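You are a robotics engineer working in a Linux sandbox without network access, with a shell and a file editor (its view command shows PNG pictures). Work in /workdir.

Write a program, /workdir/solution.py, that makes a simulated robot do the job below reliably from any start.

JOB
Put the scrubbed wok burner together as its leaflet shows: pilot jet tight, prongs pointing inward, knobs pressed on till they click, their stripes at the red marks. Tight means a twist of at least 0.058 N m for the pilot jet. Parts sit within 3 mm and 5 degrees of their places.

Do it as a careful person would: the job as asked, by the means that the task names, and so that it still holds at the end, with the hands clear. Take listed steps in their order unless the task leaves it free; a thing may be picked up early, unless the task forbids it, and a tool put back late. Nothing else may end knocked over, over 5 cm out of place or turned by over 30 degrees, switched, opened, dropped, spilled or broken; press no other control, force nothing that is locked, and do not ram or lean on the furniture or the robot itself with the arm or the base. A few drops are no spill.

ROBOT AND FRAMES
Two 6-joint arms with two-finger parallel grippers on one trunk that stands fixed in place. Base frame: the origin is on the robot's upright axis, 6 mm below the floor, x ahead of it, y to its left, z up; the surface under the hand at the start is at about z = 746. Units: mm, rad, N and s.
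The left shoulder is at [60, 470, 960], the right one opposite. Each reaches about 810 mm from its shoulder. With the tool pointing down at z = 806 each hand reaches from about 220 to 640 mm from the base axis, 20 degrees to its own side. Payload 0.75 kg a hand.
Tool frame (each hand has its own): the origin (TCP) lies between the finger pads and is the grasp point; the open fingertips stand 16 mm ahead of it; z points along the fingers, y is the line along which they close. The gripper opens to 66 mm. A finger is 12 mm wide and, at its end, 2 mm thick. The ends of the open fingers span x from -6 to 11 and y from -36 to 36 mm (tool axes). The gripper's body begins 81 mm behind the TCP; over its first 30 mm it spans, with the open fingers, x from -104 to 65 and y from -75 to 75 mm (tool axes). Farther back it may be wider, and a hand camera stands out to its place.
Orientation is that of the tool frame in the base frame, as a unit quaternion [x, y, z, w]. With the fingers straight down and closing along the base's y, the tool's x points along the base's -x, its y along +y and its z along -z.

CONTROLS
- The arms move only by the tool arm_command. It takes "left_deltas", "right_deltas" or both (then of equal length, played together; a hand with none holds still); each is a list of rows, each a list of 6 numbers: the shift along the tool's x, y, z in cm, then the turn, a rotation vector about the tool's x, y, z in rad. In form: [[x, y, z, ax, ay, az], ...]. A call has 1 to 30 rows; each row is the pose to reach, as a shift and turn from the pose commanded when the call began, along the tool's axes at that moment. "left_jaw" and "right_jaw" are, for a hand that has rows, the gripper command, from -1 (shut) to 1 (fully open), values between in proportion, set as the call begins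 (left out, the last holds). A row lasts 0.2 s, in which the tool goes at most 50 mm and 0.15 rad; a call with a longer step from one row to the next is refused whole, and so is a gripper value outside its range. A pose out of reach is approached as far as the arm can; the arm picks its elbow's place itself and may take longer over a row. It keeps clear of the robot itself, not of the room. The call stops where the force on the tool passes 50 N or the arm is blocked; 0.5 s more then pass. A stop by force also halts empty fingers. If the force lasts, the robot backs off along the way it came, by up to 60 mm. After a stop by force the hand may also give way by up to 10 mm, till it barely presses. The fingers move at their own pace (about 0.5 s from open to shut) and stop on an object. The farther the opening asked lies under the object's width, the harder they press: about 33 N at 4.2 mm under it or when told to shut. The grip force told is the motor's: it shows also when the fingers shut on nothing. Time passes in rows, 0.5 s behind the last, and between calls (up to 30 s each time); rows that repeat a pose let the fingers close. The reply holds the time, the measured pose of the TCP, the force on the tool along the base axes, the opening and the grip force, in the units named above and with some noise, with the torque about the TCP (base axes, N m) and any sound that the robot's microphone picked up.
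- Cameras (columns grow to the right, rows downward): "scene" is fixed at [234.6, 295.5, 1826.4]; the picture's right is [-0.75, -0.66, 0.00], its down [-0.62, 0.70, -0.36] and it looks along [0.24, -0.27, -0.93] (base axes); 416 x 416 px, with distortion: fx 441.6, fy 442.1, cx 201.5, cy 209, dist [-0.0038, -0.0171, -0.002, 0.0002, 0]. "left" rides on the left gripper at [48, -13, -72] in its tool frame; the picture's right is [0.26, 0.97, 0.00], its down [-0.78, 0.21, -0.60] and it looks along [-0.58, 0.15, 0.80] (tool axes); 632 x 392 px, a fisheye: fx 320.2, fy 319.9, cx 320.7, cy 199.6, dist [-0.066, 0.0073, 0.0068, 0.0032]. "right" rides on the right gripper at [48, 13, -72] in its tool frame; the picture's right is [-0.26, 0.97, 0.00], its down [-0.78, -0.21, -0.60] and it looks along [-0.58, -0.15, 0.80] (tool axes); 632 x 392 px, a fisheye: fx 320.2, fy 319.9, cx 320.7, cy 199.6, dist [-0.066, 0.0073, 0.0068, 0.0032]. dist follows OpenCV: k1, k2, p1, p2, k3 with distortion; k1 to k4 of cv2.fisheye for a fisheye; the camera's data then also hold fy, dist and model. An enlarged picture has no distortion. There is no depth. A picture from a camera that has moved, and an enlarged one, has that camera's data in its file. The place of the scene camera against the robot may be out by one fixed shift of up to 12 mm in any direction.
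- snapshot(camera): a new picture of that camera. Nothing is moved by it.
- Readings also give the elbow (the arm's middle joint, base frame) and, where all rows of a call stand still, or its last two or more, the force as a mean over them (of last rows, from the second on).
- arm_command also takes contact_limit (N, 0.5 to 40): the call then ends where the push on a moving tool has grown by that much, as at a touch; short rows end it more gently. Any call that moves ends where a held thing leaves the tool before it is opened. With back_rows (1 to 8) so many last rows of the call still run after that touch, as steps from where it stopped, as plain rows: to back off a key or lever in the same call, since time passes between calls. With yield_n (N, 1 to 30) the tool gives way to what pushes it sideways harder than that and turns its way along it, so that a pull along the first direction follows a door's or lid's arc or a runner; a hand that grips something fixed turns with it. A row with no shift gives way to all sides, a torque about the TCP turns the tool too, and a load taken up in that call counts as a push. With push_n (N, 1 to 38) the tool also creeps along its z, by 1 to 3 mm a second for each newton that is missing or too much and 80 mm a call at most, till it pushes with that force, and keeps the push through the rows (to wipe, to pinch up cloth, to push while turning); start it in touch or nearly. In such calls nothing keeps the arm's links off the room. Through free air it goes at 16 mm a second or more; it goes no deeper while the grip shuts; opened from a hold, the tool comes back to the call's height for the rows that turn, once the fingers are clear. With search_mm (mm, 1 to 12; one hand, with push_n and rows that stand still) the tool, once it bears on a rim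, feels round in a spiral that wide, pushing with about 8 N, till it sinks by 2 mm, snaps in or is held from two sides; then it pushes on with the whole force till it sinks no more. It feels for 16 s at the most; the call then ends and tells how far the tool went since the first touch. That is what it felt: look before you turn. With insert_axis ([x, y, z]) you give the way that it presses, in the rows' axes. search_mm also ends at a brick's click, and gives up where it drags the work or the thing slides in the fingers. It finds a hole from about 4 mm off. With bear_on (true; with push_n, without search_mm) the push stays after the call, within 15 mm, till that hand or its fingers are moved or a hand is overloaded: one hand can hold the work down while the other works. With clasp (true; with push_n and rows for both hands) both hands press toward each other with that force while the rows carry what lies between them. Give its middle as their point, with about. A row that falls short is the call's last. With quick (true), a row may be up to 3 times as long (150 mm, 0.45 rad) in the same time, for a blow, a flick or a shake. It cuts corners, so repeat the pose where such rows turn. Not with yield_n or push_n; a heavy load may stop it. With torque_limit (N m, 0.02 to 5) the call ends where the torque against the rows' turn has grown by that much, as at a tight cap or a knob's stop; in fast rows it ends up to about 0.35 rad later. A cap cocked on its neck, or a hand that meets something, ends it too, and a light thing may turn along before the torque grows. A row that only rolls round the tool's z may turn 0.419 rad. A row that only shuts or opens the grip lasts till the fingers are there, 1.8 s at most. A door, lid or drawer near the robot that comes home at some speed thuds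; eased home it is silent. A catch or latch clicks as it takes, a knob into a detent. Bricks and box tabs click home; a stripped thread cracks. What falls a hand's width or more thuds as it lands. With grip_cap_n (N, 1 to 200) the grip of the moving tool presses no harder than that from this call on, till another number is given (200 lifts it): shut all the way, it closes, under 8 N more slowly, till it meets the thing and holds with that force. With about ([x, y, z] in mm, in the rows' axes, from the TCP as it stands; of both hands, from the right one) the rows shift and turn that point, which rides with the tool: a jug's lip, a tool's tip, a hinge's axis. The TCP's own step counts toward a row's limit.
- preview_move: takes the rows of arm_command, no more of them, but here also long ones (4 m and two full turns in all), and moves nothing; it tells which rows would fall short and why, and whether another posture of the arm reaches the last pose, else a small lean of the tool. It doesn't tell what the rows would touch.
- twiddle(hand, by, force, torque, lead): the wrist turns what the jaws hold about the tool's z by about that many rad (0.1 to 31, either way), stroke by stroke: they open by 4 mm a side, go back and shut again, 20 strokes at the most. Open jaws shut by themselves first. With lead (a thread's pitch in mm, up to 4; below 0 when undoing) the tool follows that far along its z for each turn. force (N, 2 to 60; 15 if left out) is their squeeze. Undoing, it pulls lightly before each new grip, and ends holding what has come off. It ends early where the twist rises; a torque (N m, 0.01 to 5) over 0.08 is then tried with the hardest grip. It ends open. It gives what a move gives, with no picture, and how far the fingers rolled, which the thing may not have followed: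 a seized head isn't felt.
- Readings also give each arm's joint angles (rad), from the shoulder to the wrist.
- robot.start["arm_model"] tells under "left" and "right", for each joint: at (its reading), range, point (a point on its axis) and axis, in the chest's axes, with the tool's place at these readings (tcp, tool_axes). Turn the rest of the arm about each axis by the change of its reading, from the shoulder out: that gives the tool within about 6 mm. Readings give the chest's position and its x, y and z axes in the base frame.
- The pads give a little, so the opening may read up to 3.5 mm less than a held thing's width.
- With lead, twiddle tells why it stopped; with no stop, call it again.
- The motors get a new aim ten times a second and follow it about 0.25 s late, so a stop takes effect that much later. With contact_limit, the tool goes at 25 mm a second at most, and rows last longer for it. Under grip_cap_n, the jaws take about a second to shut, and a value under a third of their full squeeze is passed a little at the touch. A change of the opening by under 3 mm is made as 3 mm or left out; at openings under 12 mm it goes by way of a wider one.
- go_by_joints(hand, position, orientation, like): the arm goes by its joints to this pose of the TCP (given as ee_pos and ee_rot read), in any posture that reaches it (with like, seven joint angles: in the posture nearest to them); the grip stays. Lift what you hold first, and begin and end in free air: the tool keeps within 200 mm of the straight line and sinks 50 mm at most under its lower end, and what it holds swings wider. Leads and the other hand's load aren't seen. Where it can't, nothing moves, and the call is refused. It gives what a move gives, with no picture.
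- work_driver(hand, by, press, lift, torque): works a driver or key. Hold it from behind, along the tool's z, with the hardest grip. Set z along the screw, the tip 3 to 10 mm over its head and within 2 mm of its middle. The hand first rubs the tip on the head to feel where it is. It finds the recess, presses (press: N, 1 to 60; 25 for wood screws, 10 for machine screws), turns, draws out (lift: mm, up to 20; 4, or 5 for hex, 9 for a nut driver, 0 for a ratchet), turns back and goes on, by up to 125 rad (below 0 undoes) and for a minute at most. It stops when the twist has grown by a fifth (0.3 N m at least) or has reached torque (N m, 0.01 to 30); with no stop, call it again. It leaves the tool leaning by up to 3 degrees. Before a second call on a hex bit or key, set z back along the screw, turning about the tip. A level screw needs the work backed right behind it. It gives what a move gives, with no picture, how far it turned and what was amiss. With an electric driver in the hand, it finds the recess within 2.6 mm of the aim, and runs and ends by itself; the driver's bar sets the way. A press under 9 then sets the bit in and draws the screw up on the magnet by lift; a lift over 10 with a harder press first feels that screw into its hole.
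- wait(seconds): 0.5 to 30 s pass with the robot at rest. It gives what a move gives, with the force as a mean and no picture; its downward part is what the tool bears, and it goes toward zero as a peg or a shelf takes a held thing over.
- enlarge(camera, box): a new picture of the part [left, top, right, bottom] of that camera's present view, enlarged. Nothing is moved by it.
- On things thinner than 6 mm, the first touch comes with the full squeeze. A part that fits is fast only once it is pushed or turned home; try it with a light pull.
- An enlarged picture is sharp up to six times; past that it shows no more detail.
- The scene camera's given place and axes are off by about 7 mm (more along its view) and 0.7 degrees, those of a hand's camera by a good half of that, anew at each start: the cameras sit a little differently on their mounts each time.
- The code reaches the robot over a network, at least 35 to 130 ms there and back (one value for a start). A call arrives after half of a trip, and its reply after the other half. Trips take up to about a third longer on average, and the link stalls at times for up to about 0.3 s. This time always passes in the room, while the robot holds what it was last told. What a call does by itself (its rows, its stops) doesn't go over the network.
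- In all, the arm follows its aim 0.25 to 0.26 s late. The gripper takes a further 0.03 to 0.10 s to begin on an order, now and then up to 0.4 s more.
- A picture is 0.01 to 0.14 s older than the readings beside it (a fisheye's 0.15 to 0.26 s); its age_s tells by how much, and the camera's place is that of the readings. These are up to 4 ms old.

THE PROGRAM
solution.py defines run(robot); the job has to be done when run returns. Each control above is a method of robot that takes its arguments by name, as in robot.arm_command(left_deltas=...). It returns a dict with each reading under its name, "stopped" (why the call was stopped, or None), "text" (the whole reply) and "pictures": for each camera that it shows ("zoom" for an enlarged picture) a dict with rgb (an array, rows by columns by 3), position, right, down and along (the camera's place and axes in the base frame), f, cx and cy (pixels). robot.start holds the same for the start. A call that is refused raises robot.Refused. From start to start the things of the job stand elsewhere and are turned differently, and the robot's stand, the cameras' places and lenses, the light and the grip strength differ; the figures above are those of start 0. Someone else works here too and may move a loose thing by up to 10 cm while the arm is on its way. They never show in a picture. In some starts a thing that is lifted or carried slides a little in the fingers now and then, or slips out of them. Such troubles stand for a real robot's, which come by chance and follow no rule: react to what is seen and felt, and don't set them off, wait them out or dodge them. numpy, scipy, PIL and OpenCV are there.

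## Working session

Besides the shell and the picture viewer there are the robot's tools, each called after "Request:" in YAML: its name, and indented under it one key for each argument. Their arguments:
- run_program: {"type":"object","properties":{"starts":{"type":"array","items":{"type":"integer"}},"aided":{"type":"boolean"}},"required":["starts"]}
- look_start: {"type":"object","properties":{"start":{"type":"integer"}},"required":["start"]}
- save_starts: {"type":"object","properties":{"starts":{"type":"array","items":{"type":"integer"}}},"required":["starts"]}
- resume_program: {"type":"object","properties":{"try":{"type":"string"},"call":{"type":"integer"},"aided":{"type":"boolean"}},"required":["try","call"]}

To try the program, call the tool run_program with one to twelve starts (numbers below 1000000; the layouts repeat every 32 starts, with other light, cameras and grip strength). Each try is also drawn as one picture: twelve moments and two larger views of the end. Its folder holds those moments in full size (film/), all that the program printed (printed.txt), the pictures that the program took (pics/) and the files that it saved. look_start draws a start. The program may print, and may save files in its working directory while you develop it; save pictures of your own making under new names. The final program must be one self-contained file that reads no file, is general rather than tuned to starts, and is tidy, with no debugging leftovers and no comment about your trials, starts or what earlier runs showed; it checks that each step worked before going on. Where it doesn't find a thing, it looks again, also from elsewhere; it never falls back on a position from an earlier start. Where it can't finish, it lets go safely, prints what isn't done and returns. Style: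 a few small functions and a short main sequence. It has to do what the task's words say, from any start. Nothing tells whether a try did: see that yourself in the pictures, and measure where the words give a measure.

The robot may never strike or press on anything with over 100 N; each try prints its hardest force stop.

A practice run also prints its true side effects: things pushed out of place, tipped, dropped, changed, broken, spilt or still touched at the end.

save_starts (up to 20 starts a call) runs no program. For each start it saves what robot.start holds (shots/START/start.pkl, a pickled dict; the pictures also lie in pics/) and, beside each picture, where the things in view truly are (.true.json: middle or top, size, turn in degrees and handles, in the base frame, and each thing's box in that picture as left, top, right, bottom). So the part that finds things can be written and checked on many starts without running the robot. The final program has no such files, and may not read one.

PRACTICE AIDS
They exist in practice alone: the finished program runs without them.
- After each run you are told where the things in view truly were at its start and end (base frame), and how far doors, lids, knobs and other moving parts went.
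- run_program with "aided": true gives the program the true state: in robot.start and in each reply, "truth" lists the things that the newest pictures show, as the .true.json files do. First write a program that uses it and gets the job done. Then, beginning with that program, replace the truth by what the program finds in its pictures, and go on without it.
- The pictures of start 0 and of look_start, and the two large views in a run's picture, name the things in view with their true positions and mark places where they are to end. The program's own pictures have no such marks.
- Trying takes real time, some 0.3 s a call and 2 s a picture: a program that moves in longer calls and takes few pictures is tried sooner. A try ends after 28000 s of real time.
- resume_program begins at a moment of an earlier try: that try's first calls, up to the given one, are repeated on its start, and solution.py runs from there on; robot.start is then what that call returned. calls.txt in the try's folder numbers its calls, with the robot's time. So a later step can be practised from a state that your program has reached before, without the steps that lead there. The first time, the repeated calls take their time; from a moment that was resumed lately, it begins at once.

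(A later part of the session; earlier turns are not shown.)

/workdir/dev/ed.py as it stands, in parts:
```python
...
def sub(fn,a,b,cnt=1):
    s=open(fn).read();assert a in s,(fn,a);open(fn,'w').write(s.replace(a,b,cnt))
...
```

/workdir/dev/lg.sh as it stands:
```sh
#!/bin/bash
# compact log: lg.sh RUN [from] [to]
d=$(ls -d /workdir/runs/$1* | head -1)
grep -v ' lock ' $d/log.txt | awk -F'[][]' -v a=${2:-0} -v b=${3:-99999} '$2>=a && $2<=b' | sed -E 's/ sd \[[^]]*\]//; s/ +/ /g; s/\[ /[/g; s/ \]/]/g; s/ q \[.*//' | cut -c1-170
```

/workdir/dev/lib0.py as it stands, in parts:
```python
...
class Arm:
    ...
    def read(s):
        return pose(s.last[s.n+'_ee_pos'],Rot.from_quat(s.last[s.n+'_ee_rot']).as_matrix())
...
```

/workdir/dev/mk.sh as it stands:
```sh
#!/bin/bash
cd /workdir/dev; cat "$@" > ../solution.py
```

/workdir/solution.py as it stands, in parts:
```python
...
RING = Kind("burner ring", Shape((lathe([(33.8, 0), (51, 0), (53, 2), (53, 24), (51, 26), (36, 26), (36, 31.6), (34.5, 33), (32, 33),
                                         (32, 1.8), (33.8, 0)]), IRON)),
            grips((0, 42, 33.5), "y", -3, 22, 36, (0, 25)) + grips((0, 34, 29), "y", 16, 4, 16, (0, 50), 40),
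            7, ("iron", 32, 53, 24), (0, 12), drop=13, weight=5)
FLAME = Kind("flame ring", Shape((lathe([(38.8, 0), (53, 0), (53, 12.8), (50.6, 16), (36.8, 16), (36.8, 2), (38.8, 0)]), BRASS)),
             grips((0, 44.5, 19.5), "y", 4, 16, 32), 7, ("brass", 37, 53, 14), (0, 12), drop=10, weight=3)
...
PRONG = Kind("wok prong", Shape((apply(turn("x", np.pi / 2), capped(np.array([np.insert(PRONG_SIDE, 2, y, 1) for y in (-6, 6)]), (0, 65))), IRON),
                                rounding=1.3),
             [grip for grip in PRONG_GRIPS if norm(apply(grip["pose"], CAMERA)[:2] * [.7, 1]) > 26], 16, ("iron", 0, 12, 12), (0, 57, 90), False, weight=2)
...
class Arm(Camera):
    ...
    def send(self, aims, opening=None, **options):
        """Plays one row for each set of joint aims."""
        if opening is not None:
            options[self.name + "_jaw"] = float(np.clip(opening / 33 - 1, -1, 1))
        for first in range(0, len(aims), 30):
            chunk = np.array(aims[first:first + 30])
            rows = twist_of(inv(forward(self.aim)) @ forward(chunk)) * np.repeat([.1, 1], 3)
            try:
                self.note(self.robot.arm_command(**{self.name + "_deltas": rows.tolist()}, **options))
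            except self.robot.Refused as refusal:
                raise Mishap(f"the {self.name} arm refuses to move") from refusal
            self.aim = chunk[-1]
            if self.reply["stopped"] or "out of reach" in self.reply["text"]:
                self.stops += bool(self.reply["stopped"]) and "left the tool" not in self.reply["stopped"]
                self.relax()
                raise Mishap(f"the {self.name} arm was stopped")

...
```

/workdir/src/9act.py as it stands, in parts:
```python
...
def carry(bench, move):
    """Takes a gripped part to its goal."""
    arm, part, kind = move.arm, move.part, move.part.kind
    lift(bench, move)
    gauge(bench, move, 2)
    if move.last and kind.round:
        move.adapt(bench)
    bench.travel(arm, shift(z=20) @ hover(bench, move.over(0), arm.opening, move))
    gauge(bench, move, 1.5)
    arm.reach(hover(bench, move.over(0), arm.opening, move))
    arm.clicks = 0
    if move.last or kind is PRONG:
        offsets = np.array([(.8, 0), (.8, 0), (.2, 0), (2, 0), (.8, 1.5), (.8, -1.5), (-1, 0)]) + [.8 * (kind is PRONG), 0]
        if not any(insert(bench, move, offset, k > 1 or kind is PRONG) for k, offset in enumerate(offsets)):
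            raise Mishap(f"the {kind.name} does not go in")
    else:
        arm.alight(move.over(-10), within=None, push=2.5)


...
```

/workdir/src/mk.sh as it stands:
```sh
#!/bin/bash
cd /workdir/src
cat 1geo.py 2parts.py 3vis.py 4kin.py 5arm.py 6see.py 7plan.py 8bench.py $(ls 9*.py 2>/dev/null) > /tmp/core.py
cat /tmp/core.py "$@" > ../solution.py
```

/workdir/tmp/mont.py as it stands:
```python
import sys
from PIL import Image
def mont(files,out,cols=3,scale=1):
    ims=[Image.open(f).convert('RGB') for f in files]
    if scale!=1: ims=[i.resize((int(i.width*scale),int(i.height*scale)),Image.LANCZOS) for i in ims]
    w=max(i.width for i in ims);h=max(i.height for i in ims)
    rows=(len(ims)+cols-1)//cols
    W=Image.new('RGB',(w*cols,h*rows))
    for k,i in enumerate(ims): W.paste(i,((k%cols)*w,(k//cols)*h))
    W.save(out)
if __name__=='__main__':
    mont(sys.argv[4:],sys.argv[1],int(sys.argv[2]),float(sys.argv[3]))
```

```bash
cd /workdir/dev && OMP_NUM_THREADS=1 python off.py 041 043 045 2>&1 | cut -c1-120; cat lq.sh; grep -n "STEP" ../runs/045_start49/log.txt | head -8
```

```text
041_15 l [0.5 2. ] g [0.1 1. ] lean [-0.1  0.2] r [-1. -2.] 0.5/0.9
041_19 r [-0.2 -0.7] g [ 0.1 -1. ] lean [-13.3  -5.1] r [-1.  -0.1] 1.4/2.0
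041_21 r [0.5 0. ] g [-0. -1.] lean [-7.  -1.6] r [0. 0.] 0.5/0.3
041_22 l [-0.4  0.2] g [0.1 1. ] lean [-5.8  2. ] r [-0. -1.] 0.9/0.7
041_23 r [ 0.5 -0.7] g [ 0. -1.] lean [-13.5  -3.8] r [-0.  1.] 0.5/0.6
041_25 r [ 0.6 -0.4] g [ 0.3 -1. ] lean [-6.  -3.1] r [-1.9 -1.2] 2.1/1.8
041_26 l [0.6 1. ] g [0.3 1. ] lean [0.5 0.1] l [-2.  -0.8] 1.5/1.3
041_28 l [0.6 0.7] g [0.3 1. ] lean [ 0.3 -0.3] r [0.1 1. ] 1.8/2.0
041_9 l [-0.5  0.8] g [0.1 1. ] lean [-13.3   5.3] r [-0.1 -0. ] 1.0/1.8
043_30 l [-0.5  0.4] g [0.1 1. ] lean [-6.8  1.8] r [ 0.1 -0. ] 0.6/0.6
043_33 r [0.5 0.9] g [ 0.1 -1. ] lean [-12.4  -4.6] r [-1.  -0.1] 1.0/0.7
043_34 r [ 0.6 -0.7] g [ 0.3 -1. ] lean [0.7 0.5] r [-0.9 -1.1] 1.9/1.5
043_36 r [ 1.6 -0.3] g [ 0. -1.] lean [-13.2  -4.8] r [-2.1 -0. ] 0.6/1.4
043_37 r [ 0.5 -1.7] g [ 0.2 -1. ] lean [-6.2 -2.3] r [-0. -1.] 2.7/1.8
043_38 l [-0.3 -1.5] g [-0.2  1. ] lean [-14.3   1.1] l [-0.1  1. ] 0.6/0.7
043_39 l [-0.4 -0.1] g [0.1 1. ] lean [-6.8  2.6] r [-0.9  1.1] 1.7/1.1
043_40 l [-0.4  1.4] g [0.1 1. ] lean [-6.   2.6] r [1.  0.9] 2.4/2.7
043_42 l [-0.6  1.5] g [-0.3  1. ] lean [ 0.6 -0.9] l [ 1.1 -1. ] 0.8/0.8
043_45 l [ 1.5 -0.4] g [-0.  1.] lean [-13.6   2.4] r [ 1. -0.] 2.5/2.1
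043_52 r [0.5 0. ] g [ 0. -1.] lean [-7.  -1.3] r [-0.  -0.1] 0.5/0.5
043_61 l [0.6 0.1] g [0.1 1. ] lean [ 0.2 -0.3] l [ 0.  -0.1] 0.6/1.1
045_35 r [-0.3 -1.8] g [ 0.1 -1. ] lean [-6.3 -2. ] r [-1.1 -0. ] 2.3/1.7
045_41 l [1.5 1.3] g [-0.  1.] lean [-7.   1.3] r [-0. -0.] 2.0/1.9
045_43 r [ 0.5 -0.7] g [-0.1 -1. ] lean [0.2 0.7] r [0.1 0. ] 0.9/0.7
045_44 l [-0.4 -1.1] g [-0.4 -0.9] lean [-8.2  2.5] r [-0. -0.] 1.2/1.0
045_46 l [1.7 1.3] g [0.2 1. ] lean [ 0.4 -0.5] l [0. 0.] 2.2/1.5
045_47 l [0.6 0.7] g [0.2 1. ] lean [0.8 0.4] r [-1.1 -1. ] 0.6/0.6
045_48 l [-1.5 -0.7] g [0. 1.] lean [-7.3  1.6] r [-1. -0.] 2.6/2.1
045_49 l [0.6 1.7] g [-0.1  1. ] lean [-0.  -0.2] l [-1.9  1.1] 3.1/2.9
045_50 r [ 0.6 -1.1] g [-0.1 -1. ] lean [0.  0.6] r [-1. -1.] 2.2/1.6
045_56 l [-0.5  0.1] g [-0.7  0.7] lean [ 0.2 -0. ] l [-1.  0.] 1.5/1.1
045_59 r [ 0.6 -1.1] g [-0.2 -1. ] lean [-7.  -0.1] r [-0.1  1. ] 0.6/0.6
[ 1.16  1.41  1.    0.65 -0.1   0.46 -0.41  0.6   0.8 ] [0.52 0.79 0.72 0.81 0.85 0.81 0.88 0.36 0.39] [2.18 3.11 2.24 2
#!/bin/bash
/workdir/dev/lg.sh "$@" | grep -v 'KEPT\|SLID' | sed -E 's/moved \[[^]]*\] //; s/track \w+ \w+/T/; s/search \w+ \w+/S/; s/ n=[0-9]+//; s/triangulate/TRI/' | cut -c1-80
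12:[56] STEP pilot jet
122:[254] STEP inner burner
162:[340] STEP flame crown
202:[419] STEP burner ring
240:[506] STEP flame ring
277:[581] STEP wind guard
381:[783] STEP wok prong
421:[835] STEP wok prong
```

```bash
cd /workdir/dev && python - <<'E'
from ed import *
sub('/workdir/src/9act.py',"""        offsets = np.array([(.8, 0), (.8, 0), (.2, 0), (2, 0), (.8, 1.5), (.8, -1.5), (-1, 0)]) + [.8 * (kind is PRONG), 0]
""","""        inward = {PRONG: 1.6, RING: .4, FLAME: 0}.get(kind, .8)
        offsets = np.array([(0, 0), (0, 0), (-.6, 0), (1.2, 0), (0, 1.5), (0, -1.5), (-1.8, 0)]) + [inward, 0]
""")
E
cat ed.py; cd /workdir && src/mk.sh && python - <<'E'
import ast,re
s=open('/workdir/solution.py').read();t=ast.parse(s)
names=[n.name for n in ast.walk(t) if isinstance(n,(ast.FunctionDef,ast.ClassDef))]
for n in t.body:
    if isinstance(n,ast.Assign):
        for x in ast.walk(n.targets[0]):
            if isinstance(x,ast.Name): names.append(x.id)
    if isinstance(n,(ast.Import,ast.ImportFrom)): names+=[a.asname or a.name for a in n.names]
print('unused',[n for n in names if len(re.findall(r'\b%s\b'%n,s))<2 and not n.startswith('__')])
print(len(s.split('\n')),max(map(len,s.split('\n'))),[l for l in s.split('\n') if 'open(' in l or 'print' in l])
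E
grep -n "inward = " solution.py; python -c "import solution"; cp -r src tmp/src_bak10
```

```text
import os,re
os.chdir('/workdir/src')
def sub(fn,a,b,cnt=1):
    s=open(fn).read();assert a in s,(fn,a);open(fn,'w').write(s.replace(a,b,cnt))
def put(fn,name,code):
    """replace def/class `name` (first match) by code"""
    s=open(fn).read();m=re.search(r'^( *)(def|class) %s\b'%name,s,re.M);assert m,(fn,name)
    e=re.compile(r'\n+(?= {0,%d}\S)|\n*\Z'%len(m[1])).search(s,m.end())
    code=code.strip('\n')
    open(fn,'w').write(s[:m.start()]+code+s[e.start() if code else e.end():])
unused ['run']
1604 161 ['        print(f"Stopped because {trouble}. Not in place:", ", ".join(part.kind.name for part in bench.parts if part.seat is None))']
1383:        inward = {PRONG: 1.6, RING: .4, FLAME: 0}.get(kind, .8)
```

Request:
run_program:
  starts: [64,65,66,67,68,69,70,71,72,73,74,75]

```text
start 64: the program ran to its end; ended at 1502 s after 1111 calls; force stops 0; side effects: none; picture: runs/046_start64/film.png
truly, at the start (base frame, mm): inner burner middle [555.0, -95.0, 778.0], turned -130.0 degrees; flame crown middle [686.0, -102.0, 769.0], turned 67.0 degrees; burner ring middle [756.0, -280.0, 774.0], turned 89.0 degrees; flame ring middle [587.0, -191.0, 766.0], turned -84.0 degrees; wind guard middle [638.0, 335.0, 781.0], turned -84.0 degrees; wok prong middle [440.0, 399.0, 799.0], turned -84.0 degrees; wok prong middle [446.0, 347.0, 799.0], turned -84.0 degrees; wok prong middle [451.0, 296.0, 799.0], turned -84.0 degrees; wok prong middle [457.0, 244.0, 799.0], turned -84.0 degrees; pilot jet middle [398.0, -81.0, 753.0], turned -167.0 degrees; gas knob middle [414.0, -138.0, 761.0], turned -106.0 degrees; gas knob middle [469.0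, -302.0, 773.0], turned 139.0 degrees; wok burner body middle [586.0, 78.0, 789.0], turned -84.0 degrees; burner board middle [593.0, 79.0, 759.0], turned -84.0 degrees
truly, at the end (base frame, mm): inner burner middle [578.0, 98.0, 823.0], turned 8.0 degrees; flame crown middle [579.0, 97.0, 846.0], turned -21.0 degrees; burner ring middle [578.0, 100.0, 819.0], turned -5.0 degrees; flame ring middle [579.0, 99.0, 837.0], turned -92.0 degrees; wind guard middle [578.0, 99.0, 826.0], turned -79.0 degrees; wok prong middle [528.0, 32.0, 844.0], turned -39.0 degrees; wok prong middle [512.0, 151.0, 844.0], turned -127.0 degrees; wok prong middle [645.0, 48.0, 844.0], turned 52.0 degrees; wok prong middle [630.0, 165.0, 844.0], turned 141.0 degrees; pilot jet middle [515.0, 91.0, 826.0], turned -102.0 degrees; gas knob middle [455.0, 32.0, 822.0], turned -83.0 degrees; gas knob middle [442.0, 132.0, 822.0], turned -83.0 degrees; staff t-shirt middle [485.0, 603.0, 789.0], its own corners (two of the hem, then the upper outer ends) [[392.0, 584.0, 750.0], [493.0, 623.0, 747.0], [419.0, 465.0, 757.0], [409.0, 655.0, 747.0]], the middle of its top edge [598.0, 582.0, 750.0], 12% lying open

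start 65: the program ran to its end; ended at 1370 s after 910 calls; force stops 0; side effects: none; picture: runs/046_start65/film.png
truly, at the start (base frame, mm): inner burner middle [506.0, -155.0, 777.0], turned -92.0 degrees; flame crown middle [651.0, -164.0, 769.0], turned 26.0 degrees; burner ring middle [656.0, -299.0, 774.0], turned 84.0 degrees; flame ring middle [512.0, -280.0, 765.0], turned -92.0 degrees; wind guard middle [586.0, 264.0, 780.0], turned 170.0 degrees; wok prong middle [448.0, 347.0, 798.0], turned -92.0 degrees; wok prong middle [446.0, 295.0, 798.0], turned -92.0 degrees; wok prong middle [445.0, 243.0, 798.0], turned -92.0 degrees; wok prong middle [443.0, 191.0, 798.0], turned -92.0 degrees; pilot jet middle [396.0, -173.0, 765.0], turned 48.0 degrees; gas knob middle [405.0, -238.0, 772.0], turned -106.0 degrees; gas knob middle [342.0, -279.0, 760.0], turned 120.0 degrees; wok burner body middle [548.0, 9.0, 789.0], turned -92.0 degrees; burner board middle [555.0, 9.0, 758.0], turned -92.0 degrees
truly, at the end (base frame, mm): inner burner middle [564.0, 10.0, 822.0], turned 169.0 degrees; flame crown middle [564.0, 11.0, 846.0], turned 34.0 degrees; burner ring middle [565.0, 9.0, 819.0], turned 165.0 degrees; flame ring middle [564.0, 9.0, 836.0], turned -168.0 degrees; wind guard middle [564.0, 9.0, 825.0], turned -163.0 degrees; wok prong middle [503.0, -47.0, 843.0], turned -47.0 degrees; wok prong middle [508.0, 71.0, 843.0], turned -137.0 degrees; wok prong middle [622.0, -52.0, 843.0], turned 43.0 degrees; wok prong middle [627.0, 66.0, 843.0], turned 133.0 degrees; pilot jet middle [500.0, 12.0, 825.0], turned 136.0 degrees; gas knob middle [435.0, 64.0, 821.0], turned -92.0 degrees; gas knob middle [432.0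, -36.0, 821.0], turned -92.0 degrees; staff t-shirt middle [520.0, 542.0, 789.0], its own corners (two of the hem, then the upper outer ends) [[425.0, 536.0, 750.0], [531.0, 561.0, 747.0], [436.0, 416.0, 757.0], [452.0, 604.0, 746.0]], the middle of its top edge [630.0, 507.0, 750.0], 12% lying open

start 66: the program ran to its end; ended at 1939 s after 1190 calls; force stops 0; side effects: none; picture: runs/046_start66/film.png
truly, at the start (base frame, mm): inner burner middle [483.0, -188.0, 778.0], turned 49.0 degrees; flame crown middle [682.0, -189.0, 769.0], turned 8.0 degrees; burner ring middle [657.0, -375.0, 774.0], turned 164.0 degrees; flame ring middle [514.0, -317.0, 766.0], turned 84.0 degrees; wind guard middle [648.0, 225.0, 781.0], turned -94.0 degrees; wok prong middle [464.0, 322.0, 799.0], turned -94.0 degrees; wok prong middle [461.0, 270.0, 799.0], turned -94.0 degrees; wok prong middle [458.0, 218.0, 799.0], turned -94.0 degrees; wok prong middle [455.0, 166.0, 799.0], turned -94.0 degrees; pilot jet middle [419.0, -140.0, 765.0], turned 95.0 degrees; gas knob middle [321.0, -194.0, 761.0], turned 111.0 degrees; gas knob middle [360.0, -384.0, 768.0], turned -34.0 degrees; wok burner body middle [553.0, -19.0, 789.0], turned -94.0 degrees; burner board middle [560.0, -20.0, 759.0], turned -94.0 degrees
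truly, at the end (base frame, mm): inner burner middle [571.0, -19.0, 823.0], turned -19.0 degrees; flame crown middle [571.0, -19.0, 846.0], turned -8.0 degrees; burner ring middle [571.0, -21.0, 819.0], turned -110.0 degrees; flame ring middle [570.0, -21.0, 837.0], turned 165.0 degrees; wind guard middle [572.0, -21.0, 826.0], turned -57.0 degrees; wok prong middle [508.0, -75.0, 844.0], turned -49.0 degrees; wok prong middle [516.0, 42.0, 844.0], turned -140.0 degrees; wok prong middle [634.0, 35.0, 844.0], turned 131.0 degrees; wok prong middle [626.0, -83.0, 844.0], turned 42.0 degrees; pilot jet middle [507.0, -16.0, 826.0], turned -153.0 degrees; gas knob middle [443.0, 38.0, 822.0], turned -95.0 degrees; gas knob middle [437.0, -62.0, 822.0], turned -95.0 degrees; folded staff t-shirt middle [387.0, 777.0, 756.0], turned -95.0 degrees; staff t-shirt middle [543.0, 515.0, 789.0], its own corners (two of the hem, then the upper outer ends) [[449.0, 512.0, 750.0], [555.0, 533.0, 747.0], [455.0, 391.0, 758.0], [478.0, 579.0, 747.0]], the middle of its top edge [652.0, 475.0, 751.0], 12% lying open
Stopped because the wok prong cannot be put in. Not in place: wok prong

start 67: the program ran to its end; ended at 1394 s after 964 calls; force stops 0; side effects: none; picture: runs/046_start67/film.png
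truly, at the start (base frame, mm): inner burner middle [458.0, -170.0, 773.0], turned -100.0 degrees; flame crown middle [606.0, -209.0, 765.0], turned -38.0 degrees; burner ring middle [688.0, -350.0, 770.0], turned 179.0 degrees; flame ring middle [566.0, -312.0, 761.0], turned -95.0 degrees; wind guard middle [648.0, 219.0, 776.0], turned -96.0 degrees; wok prong middle [468.0, 322.0, 794.0], turned -96.0 degrees; wok prong middle [463.0, 270.0, 794.0], turned -96.0 degrees; wok prong middle [458.0, 219.0, 794.0], turned -96.0 degrees; wok prong middle [452.0, 167.0, 794.0], turned -96.0 degrees; pilot jet middle [341.0, -164.0, 748.0], turned -13.0 degrees; gas knob middle [312.0, -195.0, 756.0], turned -95.0 degrees; gas knob middle [305.0, -271.0, 755.0], turned 150.0 degrees; wok burner body middle [544.0, -22.0, 785.0], turned -96.0 degrees; burner board middle [552.0, -23.0, 754.0], turned -96.0 degrees
truly, at the end (base frame, mm): inner burner middle [561.0, -23.0, 818.0], turned 153.0 degrees; flame crown middle [561.0, -22.0, 842.0], turned -90.0 degrees; burner ring middle [562.0, -25.0, 815.0], turned -118.0 degrees; flame ring middle [561.0, -24.0, 832.0], turned -161.0 degrees; wind guard middle [561.0, -24.0, 821.0], turned -86.0 degrees; wok prong middle [497.0, -77.0, 839.0], turned -50.0 degrees; wok prong middle [508.0, 40.0, 839.0], turned -141.0 degrees; wok prong middle [626.0, 29.0, 839.0], turned 130.0 degrees; wok prong middle [615.0, -88.0, 839.0], turned 39.0 degrees; pilot jet middle [497.0, -18.0, 821.0], turned 44.0 degrees; gas knob middle [436.0, 38.0, 817.0], turned -95.0 degrees; gas knob middle [426.0, -61.0, 817.0], turned -95.0 degrees; staff t-shirt middle [553.0, 512.0, 785.0], its own corners (two of the hem, then the upper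 outer ends) [[458.0, 513.0, 746.0], [566.0, 530.0, 743.0], [460.0, 391.0, 753.0], [490.0, 579.0, 742.0]], the middle of its top edge [660.0, 469.0, 746.0], 12% lying open

start 68: the program ran to its end; ended at 1366 s after 952 calls; force stops 0; side effects: none; picture: runs/046_start68/film.png
truly, at the start (base frame, mm): inner burner middle [494.0, -130.0, 765.0], turned -92.0 degrees; flame crown middle [605.0, -128.0, 756.0], turned 160.0 degrees; burner ring middle [714.0, -322.0, 758.0], turned -139.0 degrees; flame ring middle [500.0, -255.0, 753.0], turned -92.0 degrees; wind guard middle [563.0, 264.0, 768.0], turned 92.0 degrees; wok prong middle [438.0, 372.0, 786.0], turned -92.0 degrees; wok prong middle [436.0, 320.0, 786.0], turned -92.0 degrees; wok prong middle [434.0, 268.0, 786.0], turned -92.0 degrees; wok prong middle [433.0, 216.0, 786.0], turned -92.0 degrees; pilot jet middle [349.0, -160.0, 740.0], turned 85.0 degrees; gas knob middle [402.0, -197.0, 760.0], turned -92.0 degrees; gas knob middle [354.0, -261.0, 755.0], turned -101.0 degrees; wok burner body middle [537.0, 34.0, 776.0], turned -92.0 degrees; burner board middle [544.0, 33.0, 746.0], turned -92.0 degrees
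truly, at the end (base frame, mm): inner burner middle [553.0, 35.0, 810.0], turned -152.0 degrees; flame crown middle [554.0, 36.0, 833.0], turned 135.0 degrees; burner ring middle [553.0, 33.0, 806.0], turned -60.0 degrees; flame ring middle [553.0, 32.0, 824.0], turned -177.0 degrees; wind guard middle [553.0, 33.0, 813.0], turned -29.0 degrees; wok prong middle [496.0, 95.0, 831.0], turned -137.0 degrees; wok prong middle [610.0, -28.0, 831.0], turned 42.0 degrees; wok prong middle [492.0, -23.0, 831.0], turned -47.0 degrees; wok prong middle [615.0, 90.0, 831.0], turned 133.0 degrees; pilot jet middle [489.0, 36.0, 813.0], turned -154.0 degrees; gas knob middle [424.0, 89.0, 809.0], turned -93.0 degrees; gas knob middle [420.0, -11.0, 809.0], turned -92.0 degrees; staff t-shirt middle [510.0, 567.0, 776.0], its own corners (two of the hem, then the upper outer ends) [[416.0, 561.0, 737.0], [522.0, 586.0, 734.0], [426.0, 441.0, 744.0], [443.0, 629.0, 734.0]], the middle of its top edge [620.0, 531.0, 737.0], 12% lying open; folded staff t-shirt middle [352.0, 831.0, 762.0], turned -91.0 degrees; folded staff t-shirt middle [346.0, 825.0, 742.0], turned -93.0 degrees

start 69: the program ran to its end; ended at 1187 s after 830 calls; force stops 0; side effects: none; picture: runs/046_start69/film.png
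truly, at the start (base frame, mm): inner burner middle [461.0, -169.0, 765.0], turned 94.0 degrees; flame crown middle [620.0, -133.0, 757.0], turned 2.0 degrees; burner ring middle [692.0, -296.0, 762.0], turned 34.0 degrees; flame ring middle [506.0, -262.0, 753.0], turned -88.0 degrees; wind guard middle [566.0, 290.0, 768.0], turned -45.0 degrees; wok prong middle [407.0, 360.0, 786.0], turned -88.0 degrees; wok prong middle [408.0, 308.0, 786.0], turned -88.0 degrees; wok prong middle [410.0, 257.0, 786.0], turned -88.0 degrees; wok prong middle [411.0, 205.0, 786.0], turned -88.0 degrees; pilot jet middle [313.0, -37.0, 741.0], turned 169.0 degrees; gas knob middle [316.0, -232.0, 748.0], turned 66.0 degrees; gas knob middle [380.0, -271.0, 760.0], turned -71.0 degrees; wok burner body middle [526.0, 29.0, 777.0], turned -88.0 degrees; burner board middle [533.0, 29.0, 746.0], turned -88.0 degrees
truly, at the end (base frame, mm): inner burner middle [543.0, 30.0, 810.0], turned 155.0 degrees; flame crown middle [543.0, 31.0, 834.0], turned 2.0 degrees; burner ring middle [544.0, 29.0, 807.0], turned 83.0 degrees; flame ring middle [544.0, 29.0, 824.0], turned -105.0 degrees; wind guard middle [544.0, 28.0, 813.0], turned -159.0 degrees; wok prong middle [483.0, 87.0, 831.0], turned -133.0 degrees; wok prong middle [486.0, -32.0, 831.0], turned -44.0 degrees; wok prong middle [605.0, -29.0, 831.0], turned 47.0 degrees; wok prong middle [601.0, 90.0, 831.0], turned 136.0 degrees; pilot jet middle [479.0, 27.0, 813.0], turned 170.0 degrees; gas knob middle [411.0, 75.0, 809.0], turned -89.0 degrees; gas knob middle [414.0, -25.0, 809.0], turned -89.0 degrees; staff t-shirt middle [468.0, 560.0, 777.0], its own corners (two of the hem, then the upper outer ends)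 [[374.0, 548.0, 738.0], [478.0, 579.0, 735.0], [391.0, 428.0, 745.0], [397.0, 618.0, 734.0]], the middle of its top edge [579.0, 530.0, 738.0], 12% lying open

start 70: the program ran to its end; ended at 1564 s after 1109 calls; force stops 0; side effects: none; picture: runs/046_start70/film.png
truly, at the start (base frame, mm): inner burner middle [556.0, -119.0, 778.0], turned -96.0 degrees; flame crown middle [682.0, -117.0, 770.0], turned -179.0 degrees; burner ring middle [685.0, -229.0, 775.0], turned -176.0 degrees; flame ring middle [554.0, -245.0, 766.0], turned -96.0 degrees; wind guard middle [673.0, 307.0, 781.0], turned 14.0 degrees; wok prong middle [533.0, 385.0, 799.0], turned -96.0 degrees; wok prong middle [528.0, 334.0, 799.0], turned -96.0 degrees; wok prong middle [523.0, 282.0, 799.0], turned -96.0 degrees; wok prong middle [517.0, 230.0, 799.0], turned -96.0 degrees; pilot jet middle [508.0, -141.0, 766.0], turned -162.0 degrees; gas knob middle [363.0, -172.0, 761.0], turned -169.0 degrees; gas knob middle [405.0, -240.0, 768.0], turned 141.0 degrees; wok burner body middle [609.0, 41.0, 790.0], turned -96.0 degrees; burner board middle [617.0, 40.0, 759.0], turned -96.0 degrees
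truly, at the end (base frame, mm): inner burner middle [596.0, 49.0, 823.0], turned 171.0 degrees; flame crown middle [597.0, 48.0, 847.0], turned 131.0 degrees; burner ring middle [596.0, 50.0, 820.0], turned 33.0 degrees; flame ring middle [594.0, 51.0, 837.0], turned 15.0 degrees; wind guard middle [597.0, 50.0, 826.0], turned 47.0 degrees; wok prong middle [544.0, 115.0, 844.0], turned -142.0 degrees; wok prong middle [662.0, 102.0, 844.0], turned 129.0 degrees; wok prong middle [531.0, -3.0, 844.0], turned -52.0 degrees; wok prong middle [649.0, -16.0, 844.0], turned 39.0 degrees; pilot jet middle [532.0, 57.0, 826.0], turned -149.0 degrees; gas knob middle [471.0, 114.0, 822.0], turned -98.0 degrees; gas knob middle [460.0, 14.0, 822.0], turned -96.0 degrees

start 71: the program ran to its end; ended at 1593 s after 1096 calls; force stops 0; side effects: none; picture: runs/046_start71/film.png
truly, at the start (base frame, mm): inner burner middle [505.0, -157.0, 772.0], turned -102.0 degrees; flame crown middle [605.0, -143.0, 763.0], turned 130.0 degrees; burner ring middle [742.0, -242.0, 768.0], turned -165.0 degrees; flame ring middle [559.0, -254.0, 760.0], turned -85.0 degrees; wind guard middle [617.0, 294.0, 775.0], turned -85.0 degrees; wok prong middle [420.0, 361.0, 793.0], turned -85.0 degrees; wok prong middle [425.0, 309.0, 793.0], turned -85.0 degrees; wok prong middle [430.0, 258.0, 793.0], turned -85.0 degrees; wok prong middle [435.0, 206.0, 793.0], turned -85.0 degrees; pilot jet middle [391.0, -135.0, 747.0], turned -177.0 degrees; gas knob middle [429.0, -212.0, 767.0], turned -2.0 degrees; gas knob middle [403.0, -293.0, 755.0], turned -38.0 degrees; wok burner body middle [560.0, 38.0, 783.0], turned -85.0 degrees; burner board middle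 [568.0, 38.0, 753.0], turned -85.0 degrees
truly, at the end (base frame, mm): inner burner middle [558.0, 56.0, 817.0], turned -54.0 degrees; flame crown middle [558.0, 56.0, 840.0], turned -34.0 degrees; burner ring middle [558.0, 58.0, 813.0], turned -20.0 degrees; flame ring middle [557.0, 58.0, 831.0], turned -68.0 degrees; wind guard middle [558.0, 57.0, 820.0], turned -63.0 degrees; wok prong middle [505.0, -9.0, 838.0], turned -39.0 degrees; wok prong middle [492.0, 110.0, 838.0], turned -128.0 degrees; wok prong middle [623.0, 4.0, 838.0], turned 51.0 degrees; wok prong middle [610.0, 122.0, 838.0], turned 142.0 degrees; pilot jet middle [493.0, 51.0, 820.0], turned 56.0 degrees; gas knob middle [422.0, 93.0, 816.0], turned -85.0 degrees; gas knob middle [432.0, -6.0, 816.0], turned -85.0 degrees; staff t-shirt middle [469.0, 564.0, 783.0], its own corners (two of the hem, then the upper outer ends) [[375.0, 547.0, 744.0], [477.0, 584.0, 741.0], [400.0, 428.0, 751.0], [394.0, 617.0, 741.0]], the middle of its top edge [582.0, 542.0, 745.0], 12% lying open

start 72: the program ran to its end; ended at 1675 s after 1117 calls; force stops 0; side effects: none; picture: runs/046_start72/film.png
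truly, at the start (base frame, mm): inner burner middle [520.0, -137.0, 763.0], turned 120.0 degrees; flame crown middle [696.0, -161.0, 755.0], turned 90.0 degrees; burner ring middle [745.0, -260.0, 760.0], turned -8.0 degrees; flame ring middle [593.0, -264.0, 751.0], turned -87.0 degrees; wind guard middle [661.0, 291.0, 766.0], turned 92.0 degrees; wok prong middle [480.0, 356.0, 784.0], turned -87.0 degrees; wok prong middle [482.0, 304.0, 784.0], turned -87.0 degrees; wok prong middle [485.0, 252.0, 784.0], turned -87.0 degrees; wok prong middle [487.0, 201.0, 784.0], turned -87.0 degrees; pilot jet middle [422.0, -56.0, 739.0], turned -133.0 degrees; gas knob middle [416.0, -246.0, 746.0], turned 22.0 degrees; gas knob middle [464.0, -306.0, 758.0], turned -74.0 degrees; wok burner body middle [606.0, 27.0, 775.0], turned -87.0 degrees; burner board middle [613.0, 27.0, 744.0], turned -87.0 degrees
truly, at the end (base frame, mm): inner burner middle [588.0, 18.0, 808.0], turned -134.0 degrees; flame crown middle [588.0, 17.0, 832.0], turned 120.0 degrees; burner ring middle [588.0, 19.0, 805.0], turned 150.0 degrees; flame ring middle [588.0, 19.0, 822.0], turned -154.0 degrees; wind guard middle [588.0, 18.0, 811.0], turned 27.0 degrees; wok prong middle [531.0, -42.0, 829.0], turned -44.0 degrees; wok prong middle [646.0, 79.0, 829.0], turned 136.0 degrees; wok prong middle [528.0, 77.0, 829.0], turned -131.0 degrees; wok prong middle [649.0, -40.0, 829.0], turned 46.0 degrees; pilot jet middle [524.0, 17.0, 811.0], turned -176.0 degrees; gas knob middle [456.0, 66.0, 807.0], turned -89.0 degrees; gas knob middle [458.0, -34.0, 807.0], turned -88.0 degrees; staff t-shirt middle [536.0, 557.0, 775.0], its own corners (two of the hem, then the upper outer ends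) [[443.0, 543.0, 736.0], [546.0, 576.0, 733.0], [462.0, 424.0, 743.0], [464.0, 613.0, 732.0]], the middle of its top edge [649.0, 530.0, 736.0], 12% lying open

start 73: the program ran to its end; ended at 1583 s after 1067 calls; force stops 0; side effects: none; picture: runs/046_start73/film.png
truly, at the start (base frame, mm): inner burner middle [540.0, -154.0, 781.0], turned 16.0 degrees; flame crown middle [610.0, -137.0, 772.0], turned -164.0 degrees; burner ring middle [674.0, -284.0, 777.0], turned -97.0 degrees; flame ring middle [540.0, -268.0, 769.0], turned -97.0 degrees; wind guard middle [661.0, 243.0, 784.0], turned 169.0 degrees; wok prong middle [534.0, 363.0, 802.0], turned -97.0 degrees; wok prong middle [527.0, 311.0, 802.0], turned -97.0 degrees; wok prong middle [521.0, 259.0, 802.0], turned -97.0 degrees; wok prong middle [515.0, 208.0, 802.0], turned -97.0 degrees; pilot jet middle [397.0, -164.0, 756.0], turned 32.0 degrees; gas knob middle [398.0, -227.0, 771.0], turned 44.0 degrees; gas knob middle [379.0, -301.0, 764.0], turned -69.0 degrees; wok burner body middle [602.0, 17.0, 792.0], turned -97.0 degrees; burner board middle [610.0, 16.0, 762.0], turned -97.0 degrees
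truly, at the end (base frame, mm): inner burner middle [596.0, 36.0, 826.0], turned 178.0 degrees; flame crown middle [597.0, 35.0, 849.0], turned 39.0 degrees; burner ring middle [596.0, 36.0, 822.0], turned 71.0 degrees; flame ring middle [596.0, 35.0, 840.0], turned -164.0 degrees; wind guard middle [597.0, 36.0, 829.0], turned -168.0 degrees; wok prong middle [530.0, -17.0, 847.0], turned -52.0 degrees; wok prong middle [661.0, 88.0, 847.0], turned 129.0 degrees; wok prong middle [543.0, 101.0, 847.0], turned -141.0 degrees; wok prong middle [647.0, -29.0, 847.0], turned 39.0 degrees; pilot jet middle [532.0, 43.0, 829.0], turned 62.0 degrees; gas knob middle [460.0, 1.0, 825.0], turned -96.0 degrees; gas knob middle [471.0, 100.0, 825.0], turned -98.0 degrees; folded staff t-shirt middle [489.0, 827.0, 778.0], turned -96.0 degrees; folded staff t-shirt middle [483.0, 822.0, 758.0], turned -98.0 degrees

start 74: the program ran to its end; ended at 1700 s after 1181 calls; force stops 0; side effects: none; picture: runs/046_start74/film.png
truly, at the start (base frame, mm): inner burner middle [480.0, -112.0, 764.0], turned -89.0 degrees; flame crown middle [540.0, -132.0, 756.0], turned 176.0 degrees; burner ring middle [690.0, -277.0, 760.0], turned 110.0 degrees; flame ring middle [501.0, -245.0, 752.0], turned 76.0 degrees; wind guard middle [653.0, 321.0, 767.0], turned -95.0 degrees; wok prong middle [472.0, 423.0, 785.0], turned -95.0 degrees; wok prong middle [467.0, 371.0, 785.0], turned -95.0 degrees; wok prong middle [463.0, 319.0, 785.0], turned -95.0 degrees; wok prong middle [458.0, 267.0, 785.0], turned -95.0 degrees; pilot jet middle [402.0, -109.0, 752.0], turned 166.0 degrees; gas knob middle [313.0, -151.0, 747.0], turned -75.0 degrees; gas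 knob middle [411.0, -187.0, 759.0], turned 91.0 degrees; wok burner body middle [552.0, 79.0, 776.0], turned -95.0 degrees; burner board middle [559.0, 79.0, 745.0], turned -95.0 degrees
truly, at the end (base frame, mm): inner burner middle [569.0, 77.0, 809.0], turned 38.0 degrees; flame crown middle [570.0, 77.0, 833.0], turned -13.0 degrees; burner ring middle [569.0, 78.0, 806.0], turned 107.0 degrees; flame ring middle [568.0, 79.0, 823.0], turned -152.0 degrees; wind guard middle [570.0, 77.0, 812.0], turned 177.0 degrees; wok prong middle [516.0, 143.0, 830.0], turned -141.0 degrees; wok prong middle [623.0, 14.0, 830.0], turned 40.0 degrees; wok prong middle [504.0, 24.0, 830.0], turned -50.0 degrees; wok prong middle [633.0, 132.0, 830.0], turned 129.0 degrees; pilot jet middle [505.0, 84.0, 812.0], turned -163.0 degrees; gas knob middle [434.0, 40.0, 808.0], turned -96.0 degrees; gas knob middle [443.0, 140.0, 808.0], turned -95.0 degrees; staff t-shirt middle [556.0, 614.0, 776.0], its own corners (two of the hem, then the upper outer ends) [[461.0, 613.0, 737.0], [568.0, 632.0, 734.0], [464.0, 492.0, 744.0], [492.0, 679.0, 733.0]], the middle of its top edge [663.0, 571.0, 737.0], 12% lying open

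start 75: the program ran to its end; ended at 1274 s after 902 calls; force stops 0; side effects: none; picture: runs/046_start75/film.png
truly, at the start (base frame, mm): inner burner middle [495.0, -215.0, 775.0], turned -94.0 degrees; flame crown middle [631.0, -255.0, 766.0], turned -71.0 degrees; burner ring middle [666.0, -399.0, 771.0], turned -23.0 degrees; flame ring middle [510.0, -428.0, 761.0], turned -13.0 degrees; wind guard middle [591.0, 196.0, 778.0], turned 169.0 degrees; wok prong middle [459.0, 289.0, 796.0], turned -94.0 degrees; wok prong middle [455.0, 237.0, 796.0], turned -94.0 degrees; wok prong middle [451.0, 185.0, 796.0], turned -94.0 degrees; wok prong middle [448.0, 133.0, 796.0], turned -94.0 degrees; pilot jet middle [379.0, -174.0, 762.0], turned -170.0 degrees; gas knob middle [375.0, -223.0, 770.0], turned -29.0 degrees; gas knob middle [442.0, -311.0, 770.0], turned -94.0 degrees; wok burner body middle [544.0, -54.0, 786.0], turned -94.0 degrees; burner board middle [552.0, -54.0, 756.0], turned -94.0 degrees
truly, at the end (base frame, mm): inner burner middle [544.0, -36.0, 820.0], turned -167.0 degrees; flame crown middle [544.0, -36.0, 843.0], turned -118.0 degrees; burner ring middle [545.0, -39.0, 816.0], turned -46.0 degrees; flame ring middle [545.0, -38.0, 834.0], turned 149.0 degrees; wind guard middle [545.0, -38.0, 823.0], turned -157.0 degrees; wok prong middle [488.0, 25.0, 841.0], turned -138.0 degrees; wok prong middle [607.0, 18.0, 841.0], turned 131.0 degrees; wok prong middle [482.0, -93.0, 841.0], turned -48.0 degrees; wok prong middle [600.0, -100.0, 841.0], turned 42.0 degrees; pilot jet middle [480.0, -34.0, 823.0], turned -171.0 degrees; gas knob middle [410.0, -80.0, 819.0], turned -94.0 degrees; gas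 knob middle [416.0, 20.0, 819.0], turned -93.0 degrees; staff t-shirt middle [539.0, 481.0, 786.0], its own corners (two of the hem, then the upper outer ends) [[445.0, 479.0, 747.0], [551.0, 499.0, 744.0], [450.0, 358.0, 754.0], [474.0, 545.0, 744.0]], the middle of its top edge [648.0, 440.0, 747.0], 12% lying open
```

```bash
cd /workdir; cp solution.py tmp/solution_046.py; ls runs/046_start66; ls runs/046_start66/pics | wc -l;  ls runs/046_start66/pics | tail -4; tail -150 runs/046_start66/calls.txt | cut -c1-110 | awk 'NR%1==0' | sed -E 's/arm_command/A/; s/_deltas//' | cut -c1-70 | tail -90
```

```text
calls.txt
film
film.png
pics
printed.txt
solution.py
470
980_left.json
980_left.png
993_left.json
993_left.png
1101 1733.4 s A
1102 1734.6 s A
1103 1735.7 s A
1104 1736.5 s A
1105 1737.8 s A
1106 1738.8 s A
1107 1739.2 s enlarge
1108 1752.8 s A
1109 1754.1 s A
1110 1755.1 s A
1111 1756.0 s A
1112 1757.2 s A
1113 1758.3 s A
1114 1758.7 s enlarge
1115 1772.2 s A
1116 1773.4 s A
1117 1774.5 s A
1118 1775.3 s A
1119 1776.6 s A
1120 1777.6 s A
1121 1779.5 s A
1122 1780.6 s A
1123 1780.7 s enlarge
1124 1793.5 s A
1125 1794.7 s A
1126 1795.8 s A
1127 1796.8 s A
1128 1798.0 s A
1129 1799.1 s A
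1130 1799.5 s enlarge
1131 1805.3 s A
1132 1806.6 s A
1133 1807.6 s A
1134 1808.5 s A
1135 1809.7 s A
1136 1810.8 s A
1137 1811.1 s enlarge
1138 1823.7 s A
1139 1825.0 s A
1140 1826.0 s A
1141 1826.8 s A
1142 1828.1 s A
1143 1829.1 s A
1144 1829.5 s enlarge
1145 1842.7 s A
1146 1843.9 s A
1147 1845.0 s A
1148 1845.8 s A
1149 1847.0 s A
1150 1848.1 s A
1151 1849.7 s A
1152 1850.7 s A
1153 1850.8 s enlarge
1154 1863.3 s A
1155 1864.5 s A
1156 1865.6 s A
1157 1866.4 s A
1158 1867.7 s A
1159 1868.7 s A
1160 1869.1 s enlarge
1161 1881.9 s A
1162 1883.2 s A
1163 1884.2 s A
1164 1885.0 s A
1165 1886.3 s A
1166 1887.3 s A
1167 1887.7 s enlarge
1168 1900.3 s A
1169 1901.5 s A
1170 1902.6 s A
1171 1903.4 s A
1172 1904.7 s A
1173 1905.7 s A
1174 1906.1 s enlarge
1175 1918.8 s A
1176 1920.0 s A
1177 1921.1 s A
1178 1921.9 s A
1179 1923.1 s A
1180 1924.2 s A
1181 1925.0 s A
1182 1926.3 s A
1183 1927.3 s A
1184 1928.2 s A
1185 1929.4 s A
1186 1930.5 s A
1187 1932.3 s A
1188 1933.3 s A
1189 1937.5 s A
1190 1938.5 s A
```

View /workdir/runs/046_start66/film.png

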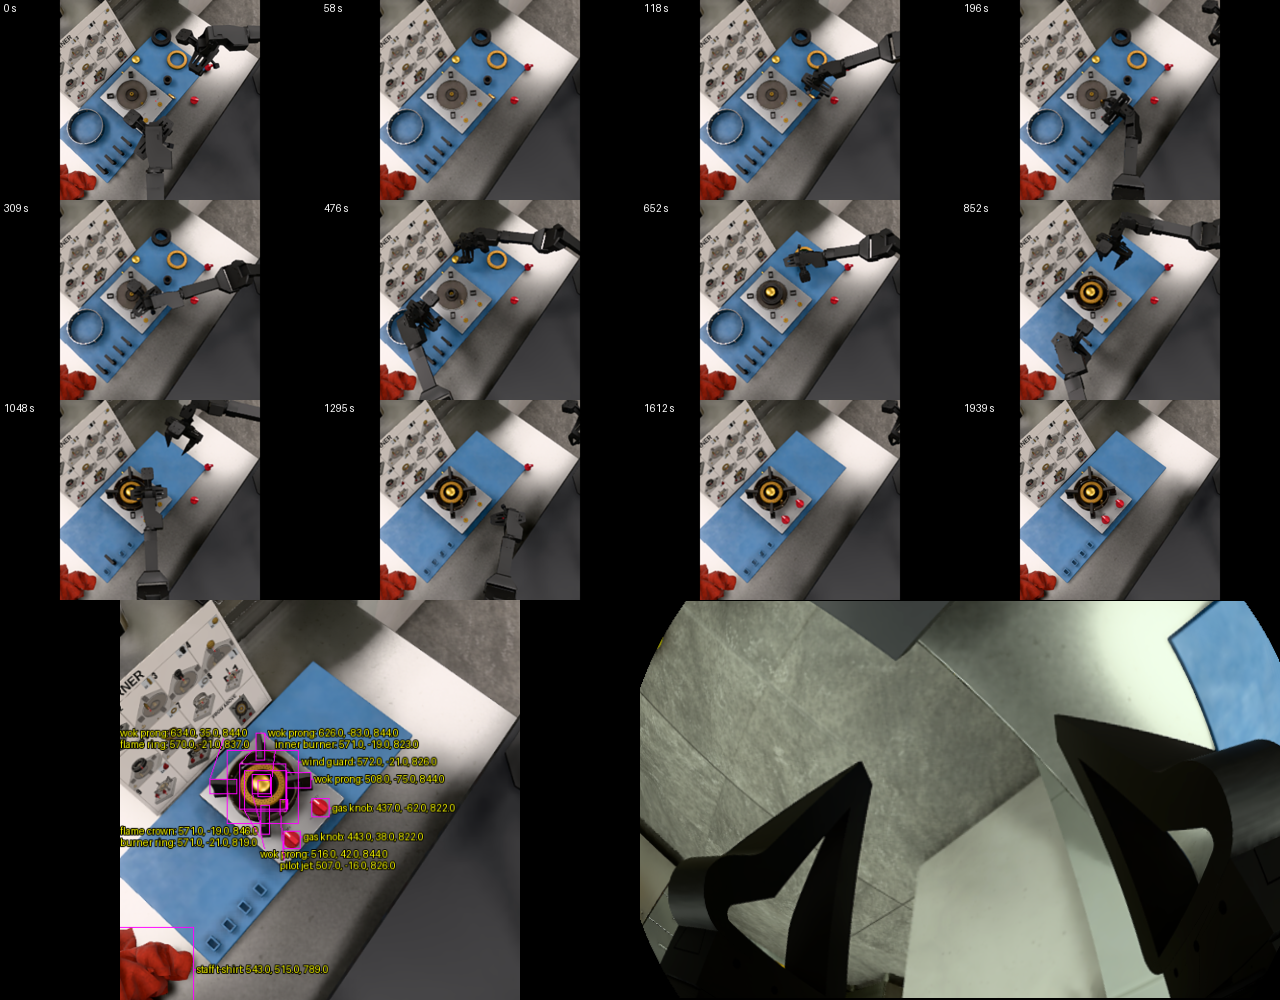

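```bash
cd /workdir && ls runs/046_start66/pics/*.png | sed 's/.*\///' | sort -n | tail -36 | tr '\n' ' '; python tmp/mont.py tmp/m.png 6 0.33 $(ls runs/046_start66/pics/*.png | awk -F/ '{print $NF" "$0}' | sort -n | tail -34 | head -24 | cut -d' ' -f2)
```

```text
1089_zoom.png 1094_zoom.png 1097_zoom.png 1100_left.png 1123_zoom.png 1124_left.png 1125_zoom.png 1126_zoom.png 1127_zoom.png 1128_zoom.png 1129_zoom.png 1130_zoom.png 1136_zoom.png 1137_zoom.png 1138_zoom.png 1139_zoom.png 1140_zoom.png 1141_zoom.png 1142_zoom.png 1143_zoom.png 1144_zoom.png 1145_zoom.png 1146_zoom.png 1149_zoom.png 1157_zoom.png 1164_zoom.png 1171_zoom.png 1178_zoom.png 1187_zoom.png 1195_zoom.png 1202_zoom.png 1209_zoom.png 1218_zoom.png 1225_zoom.png 1232_zoom.png 1240_zoom.png 
```

View /workdir/tmp/m.png

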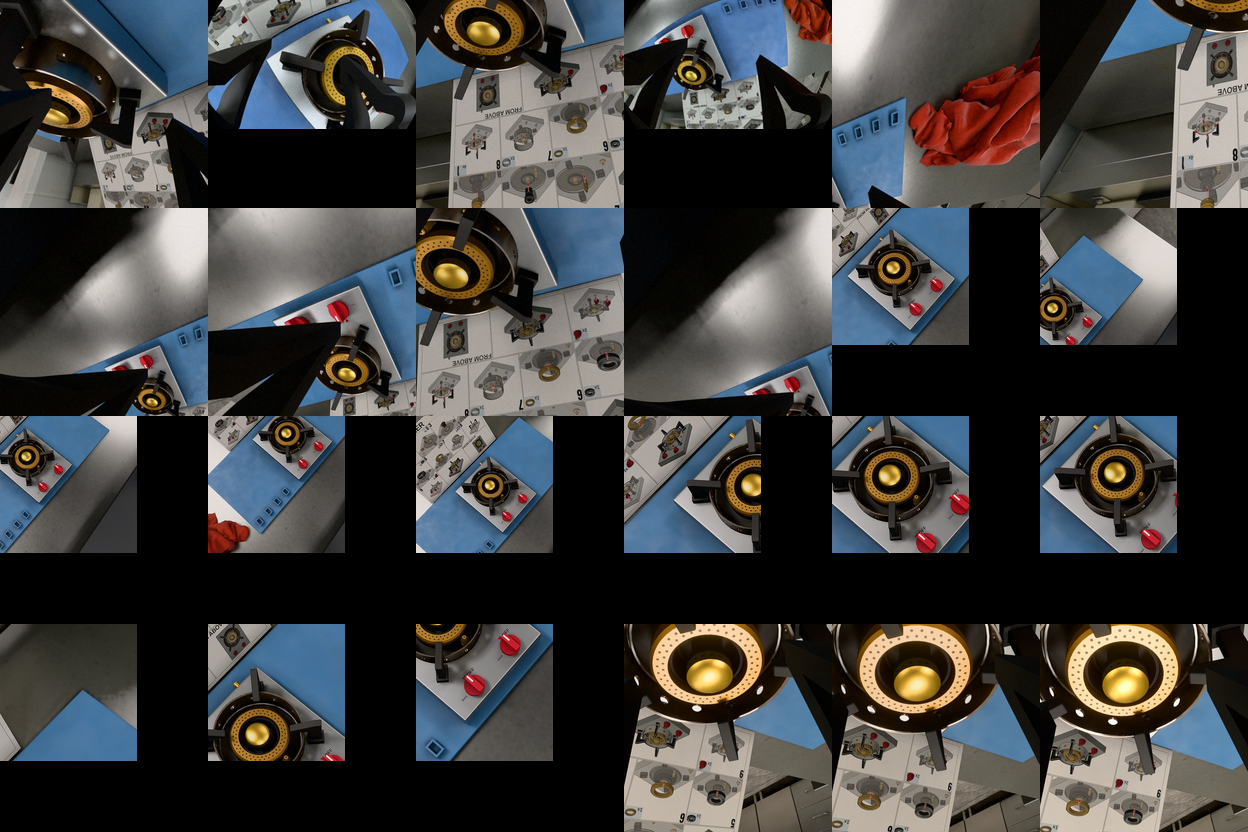

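```bash
cd /workdir && L=$(ls runs/046_start66/pics/*.png | awk -F/ '{print $NF" "$0}' | sort -n | tail -47 | head -16 | cut -d' ' -f2); echo $L | sed 's/runs[^ ]*pics\///g'; python tmp/mont.py tmp/m.png 4 0.5 $L; sed -n 1005,1062p runs/046_start66/calls.txt | sed -E 's/arm_command/A/; s/ s / /' | tr '\n' ';'
```

```text
1027_right.png 1039_right.png 1042_zoom.png 1045_right.png 1057_right.png 1060_right.png 1062_right.png 1073_right.png 1082_right.png 1085_zoom.png 1086_zoom.png 1089_zoom.png 1094_zoom.png 1097_zoom.png 1100_left.png 1123_zoom.png
1005 1442.3 A;1006 1443.9 A;1007 1445.5 A;1008 1447.1 A;1009 1448.0 A;1010 1448.8 A;1011 1450.0 A;1012 1450.2 snapshot;1013 1451.9 A;1014 1452.9 A;1015 1454.0 A;1016 1455.0 A;1017 1456.2 A;1018 1457.0 A;1019 1458.5 A;1020 1459.9 A;1021 1460.1 snapshot;1022 1463.3 A;1023 1464.8 A;1024 1464.9 enlarge;1025 1466.0 enlarge;1026 1469.4 A;1027 1470.4 A;1028 1470.5 enlarge;1029 1475.1 A;1030 1476.1 A;1031 1480.3 A;1032 1481.4 A;1033 1481.5 enlarge;1034 1485.2 A;1035 1486.4 A;1036 1486.5 enlarge;1037 1497.3 A;1038 1498.3 A;1039 1498.4 snapshot;1040 1499.9 A;1041 1500.9 A;1042 1501.8 A;1043 1502.6 A;1044 1503.4 A;1045 1504.3 A;1046 1505.2 A;1047 1506.0 A;1048 1506.8 A;1049 1508.1 A;1050 1509.5 A;1051 1511.3 A;1052 1512.2 go_by_joints;1053 1513.0 A;1054 1514.4 A;1055 1515.9 A;1056 1516.7 A;1057 1518.0 A;1058 1519.0 A;1059 1524.6 A;1060 1525.6 A;1061 1525.7 enlarge;1062 1538.3 snapshot;
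```

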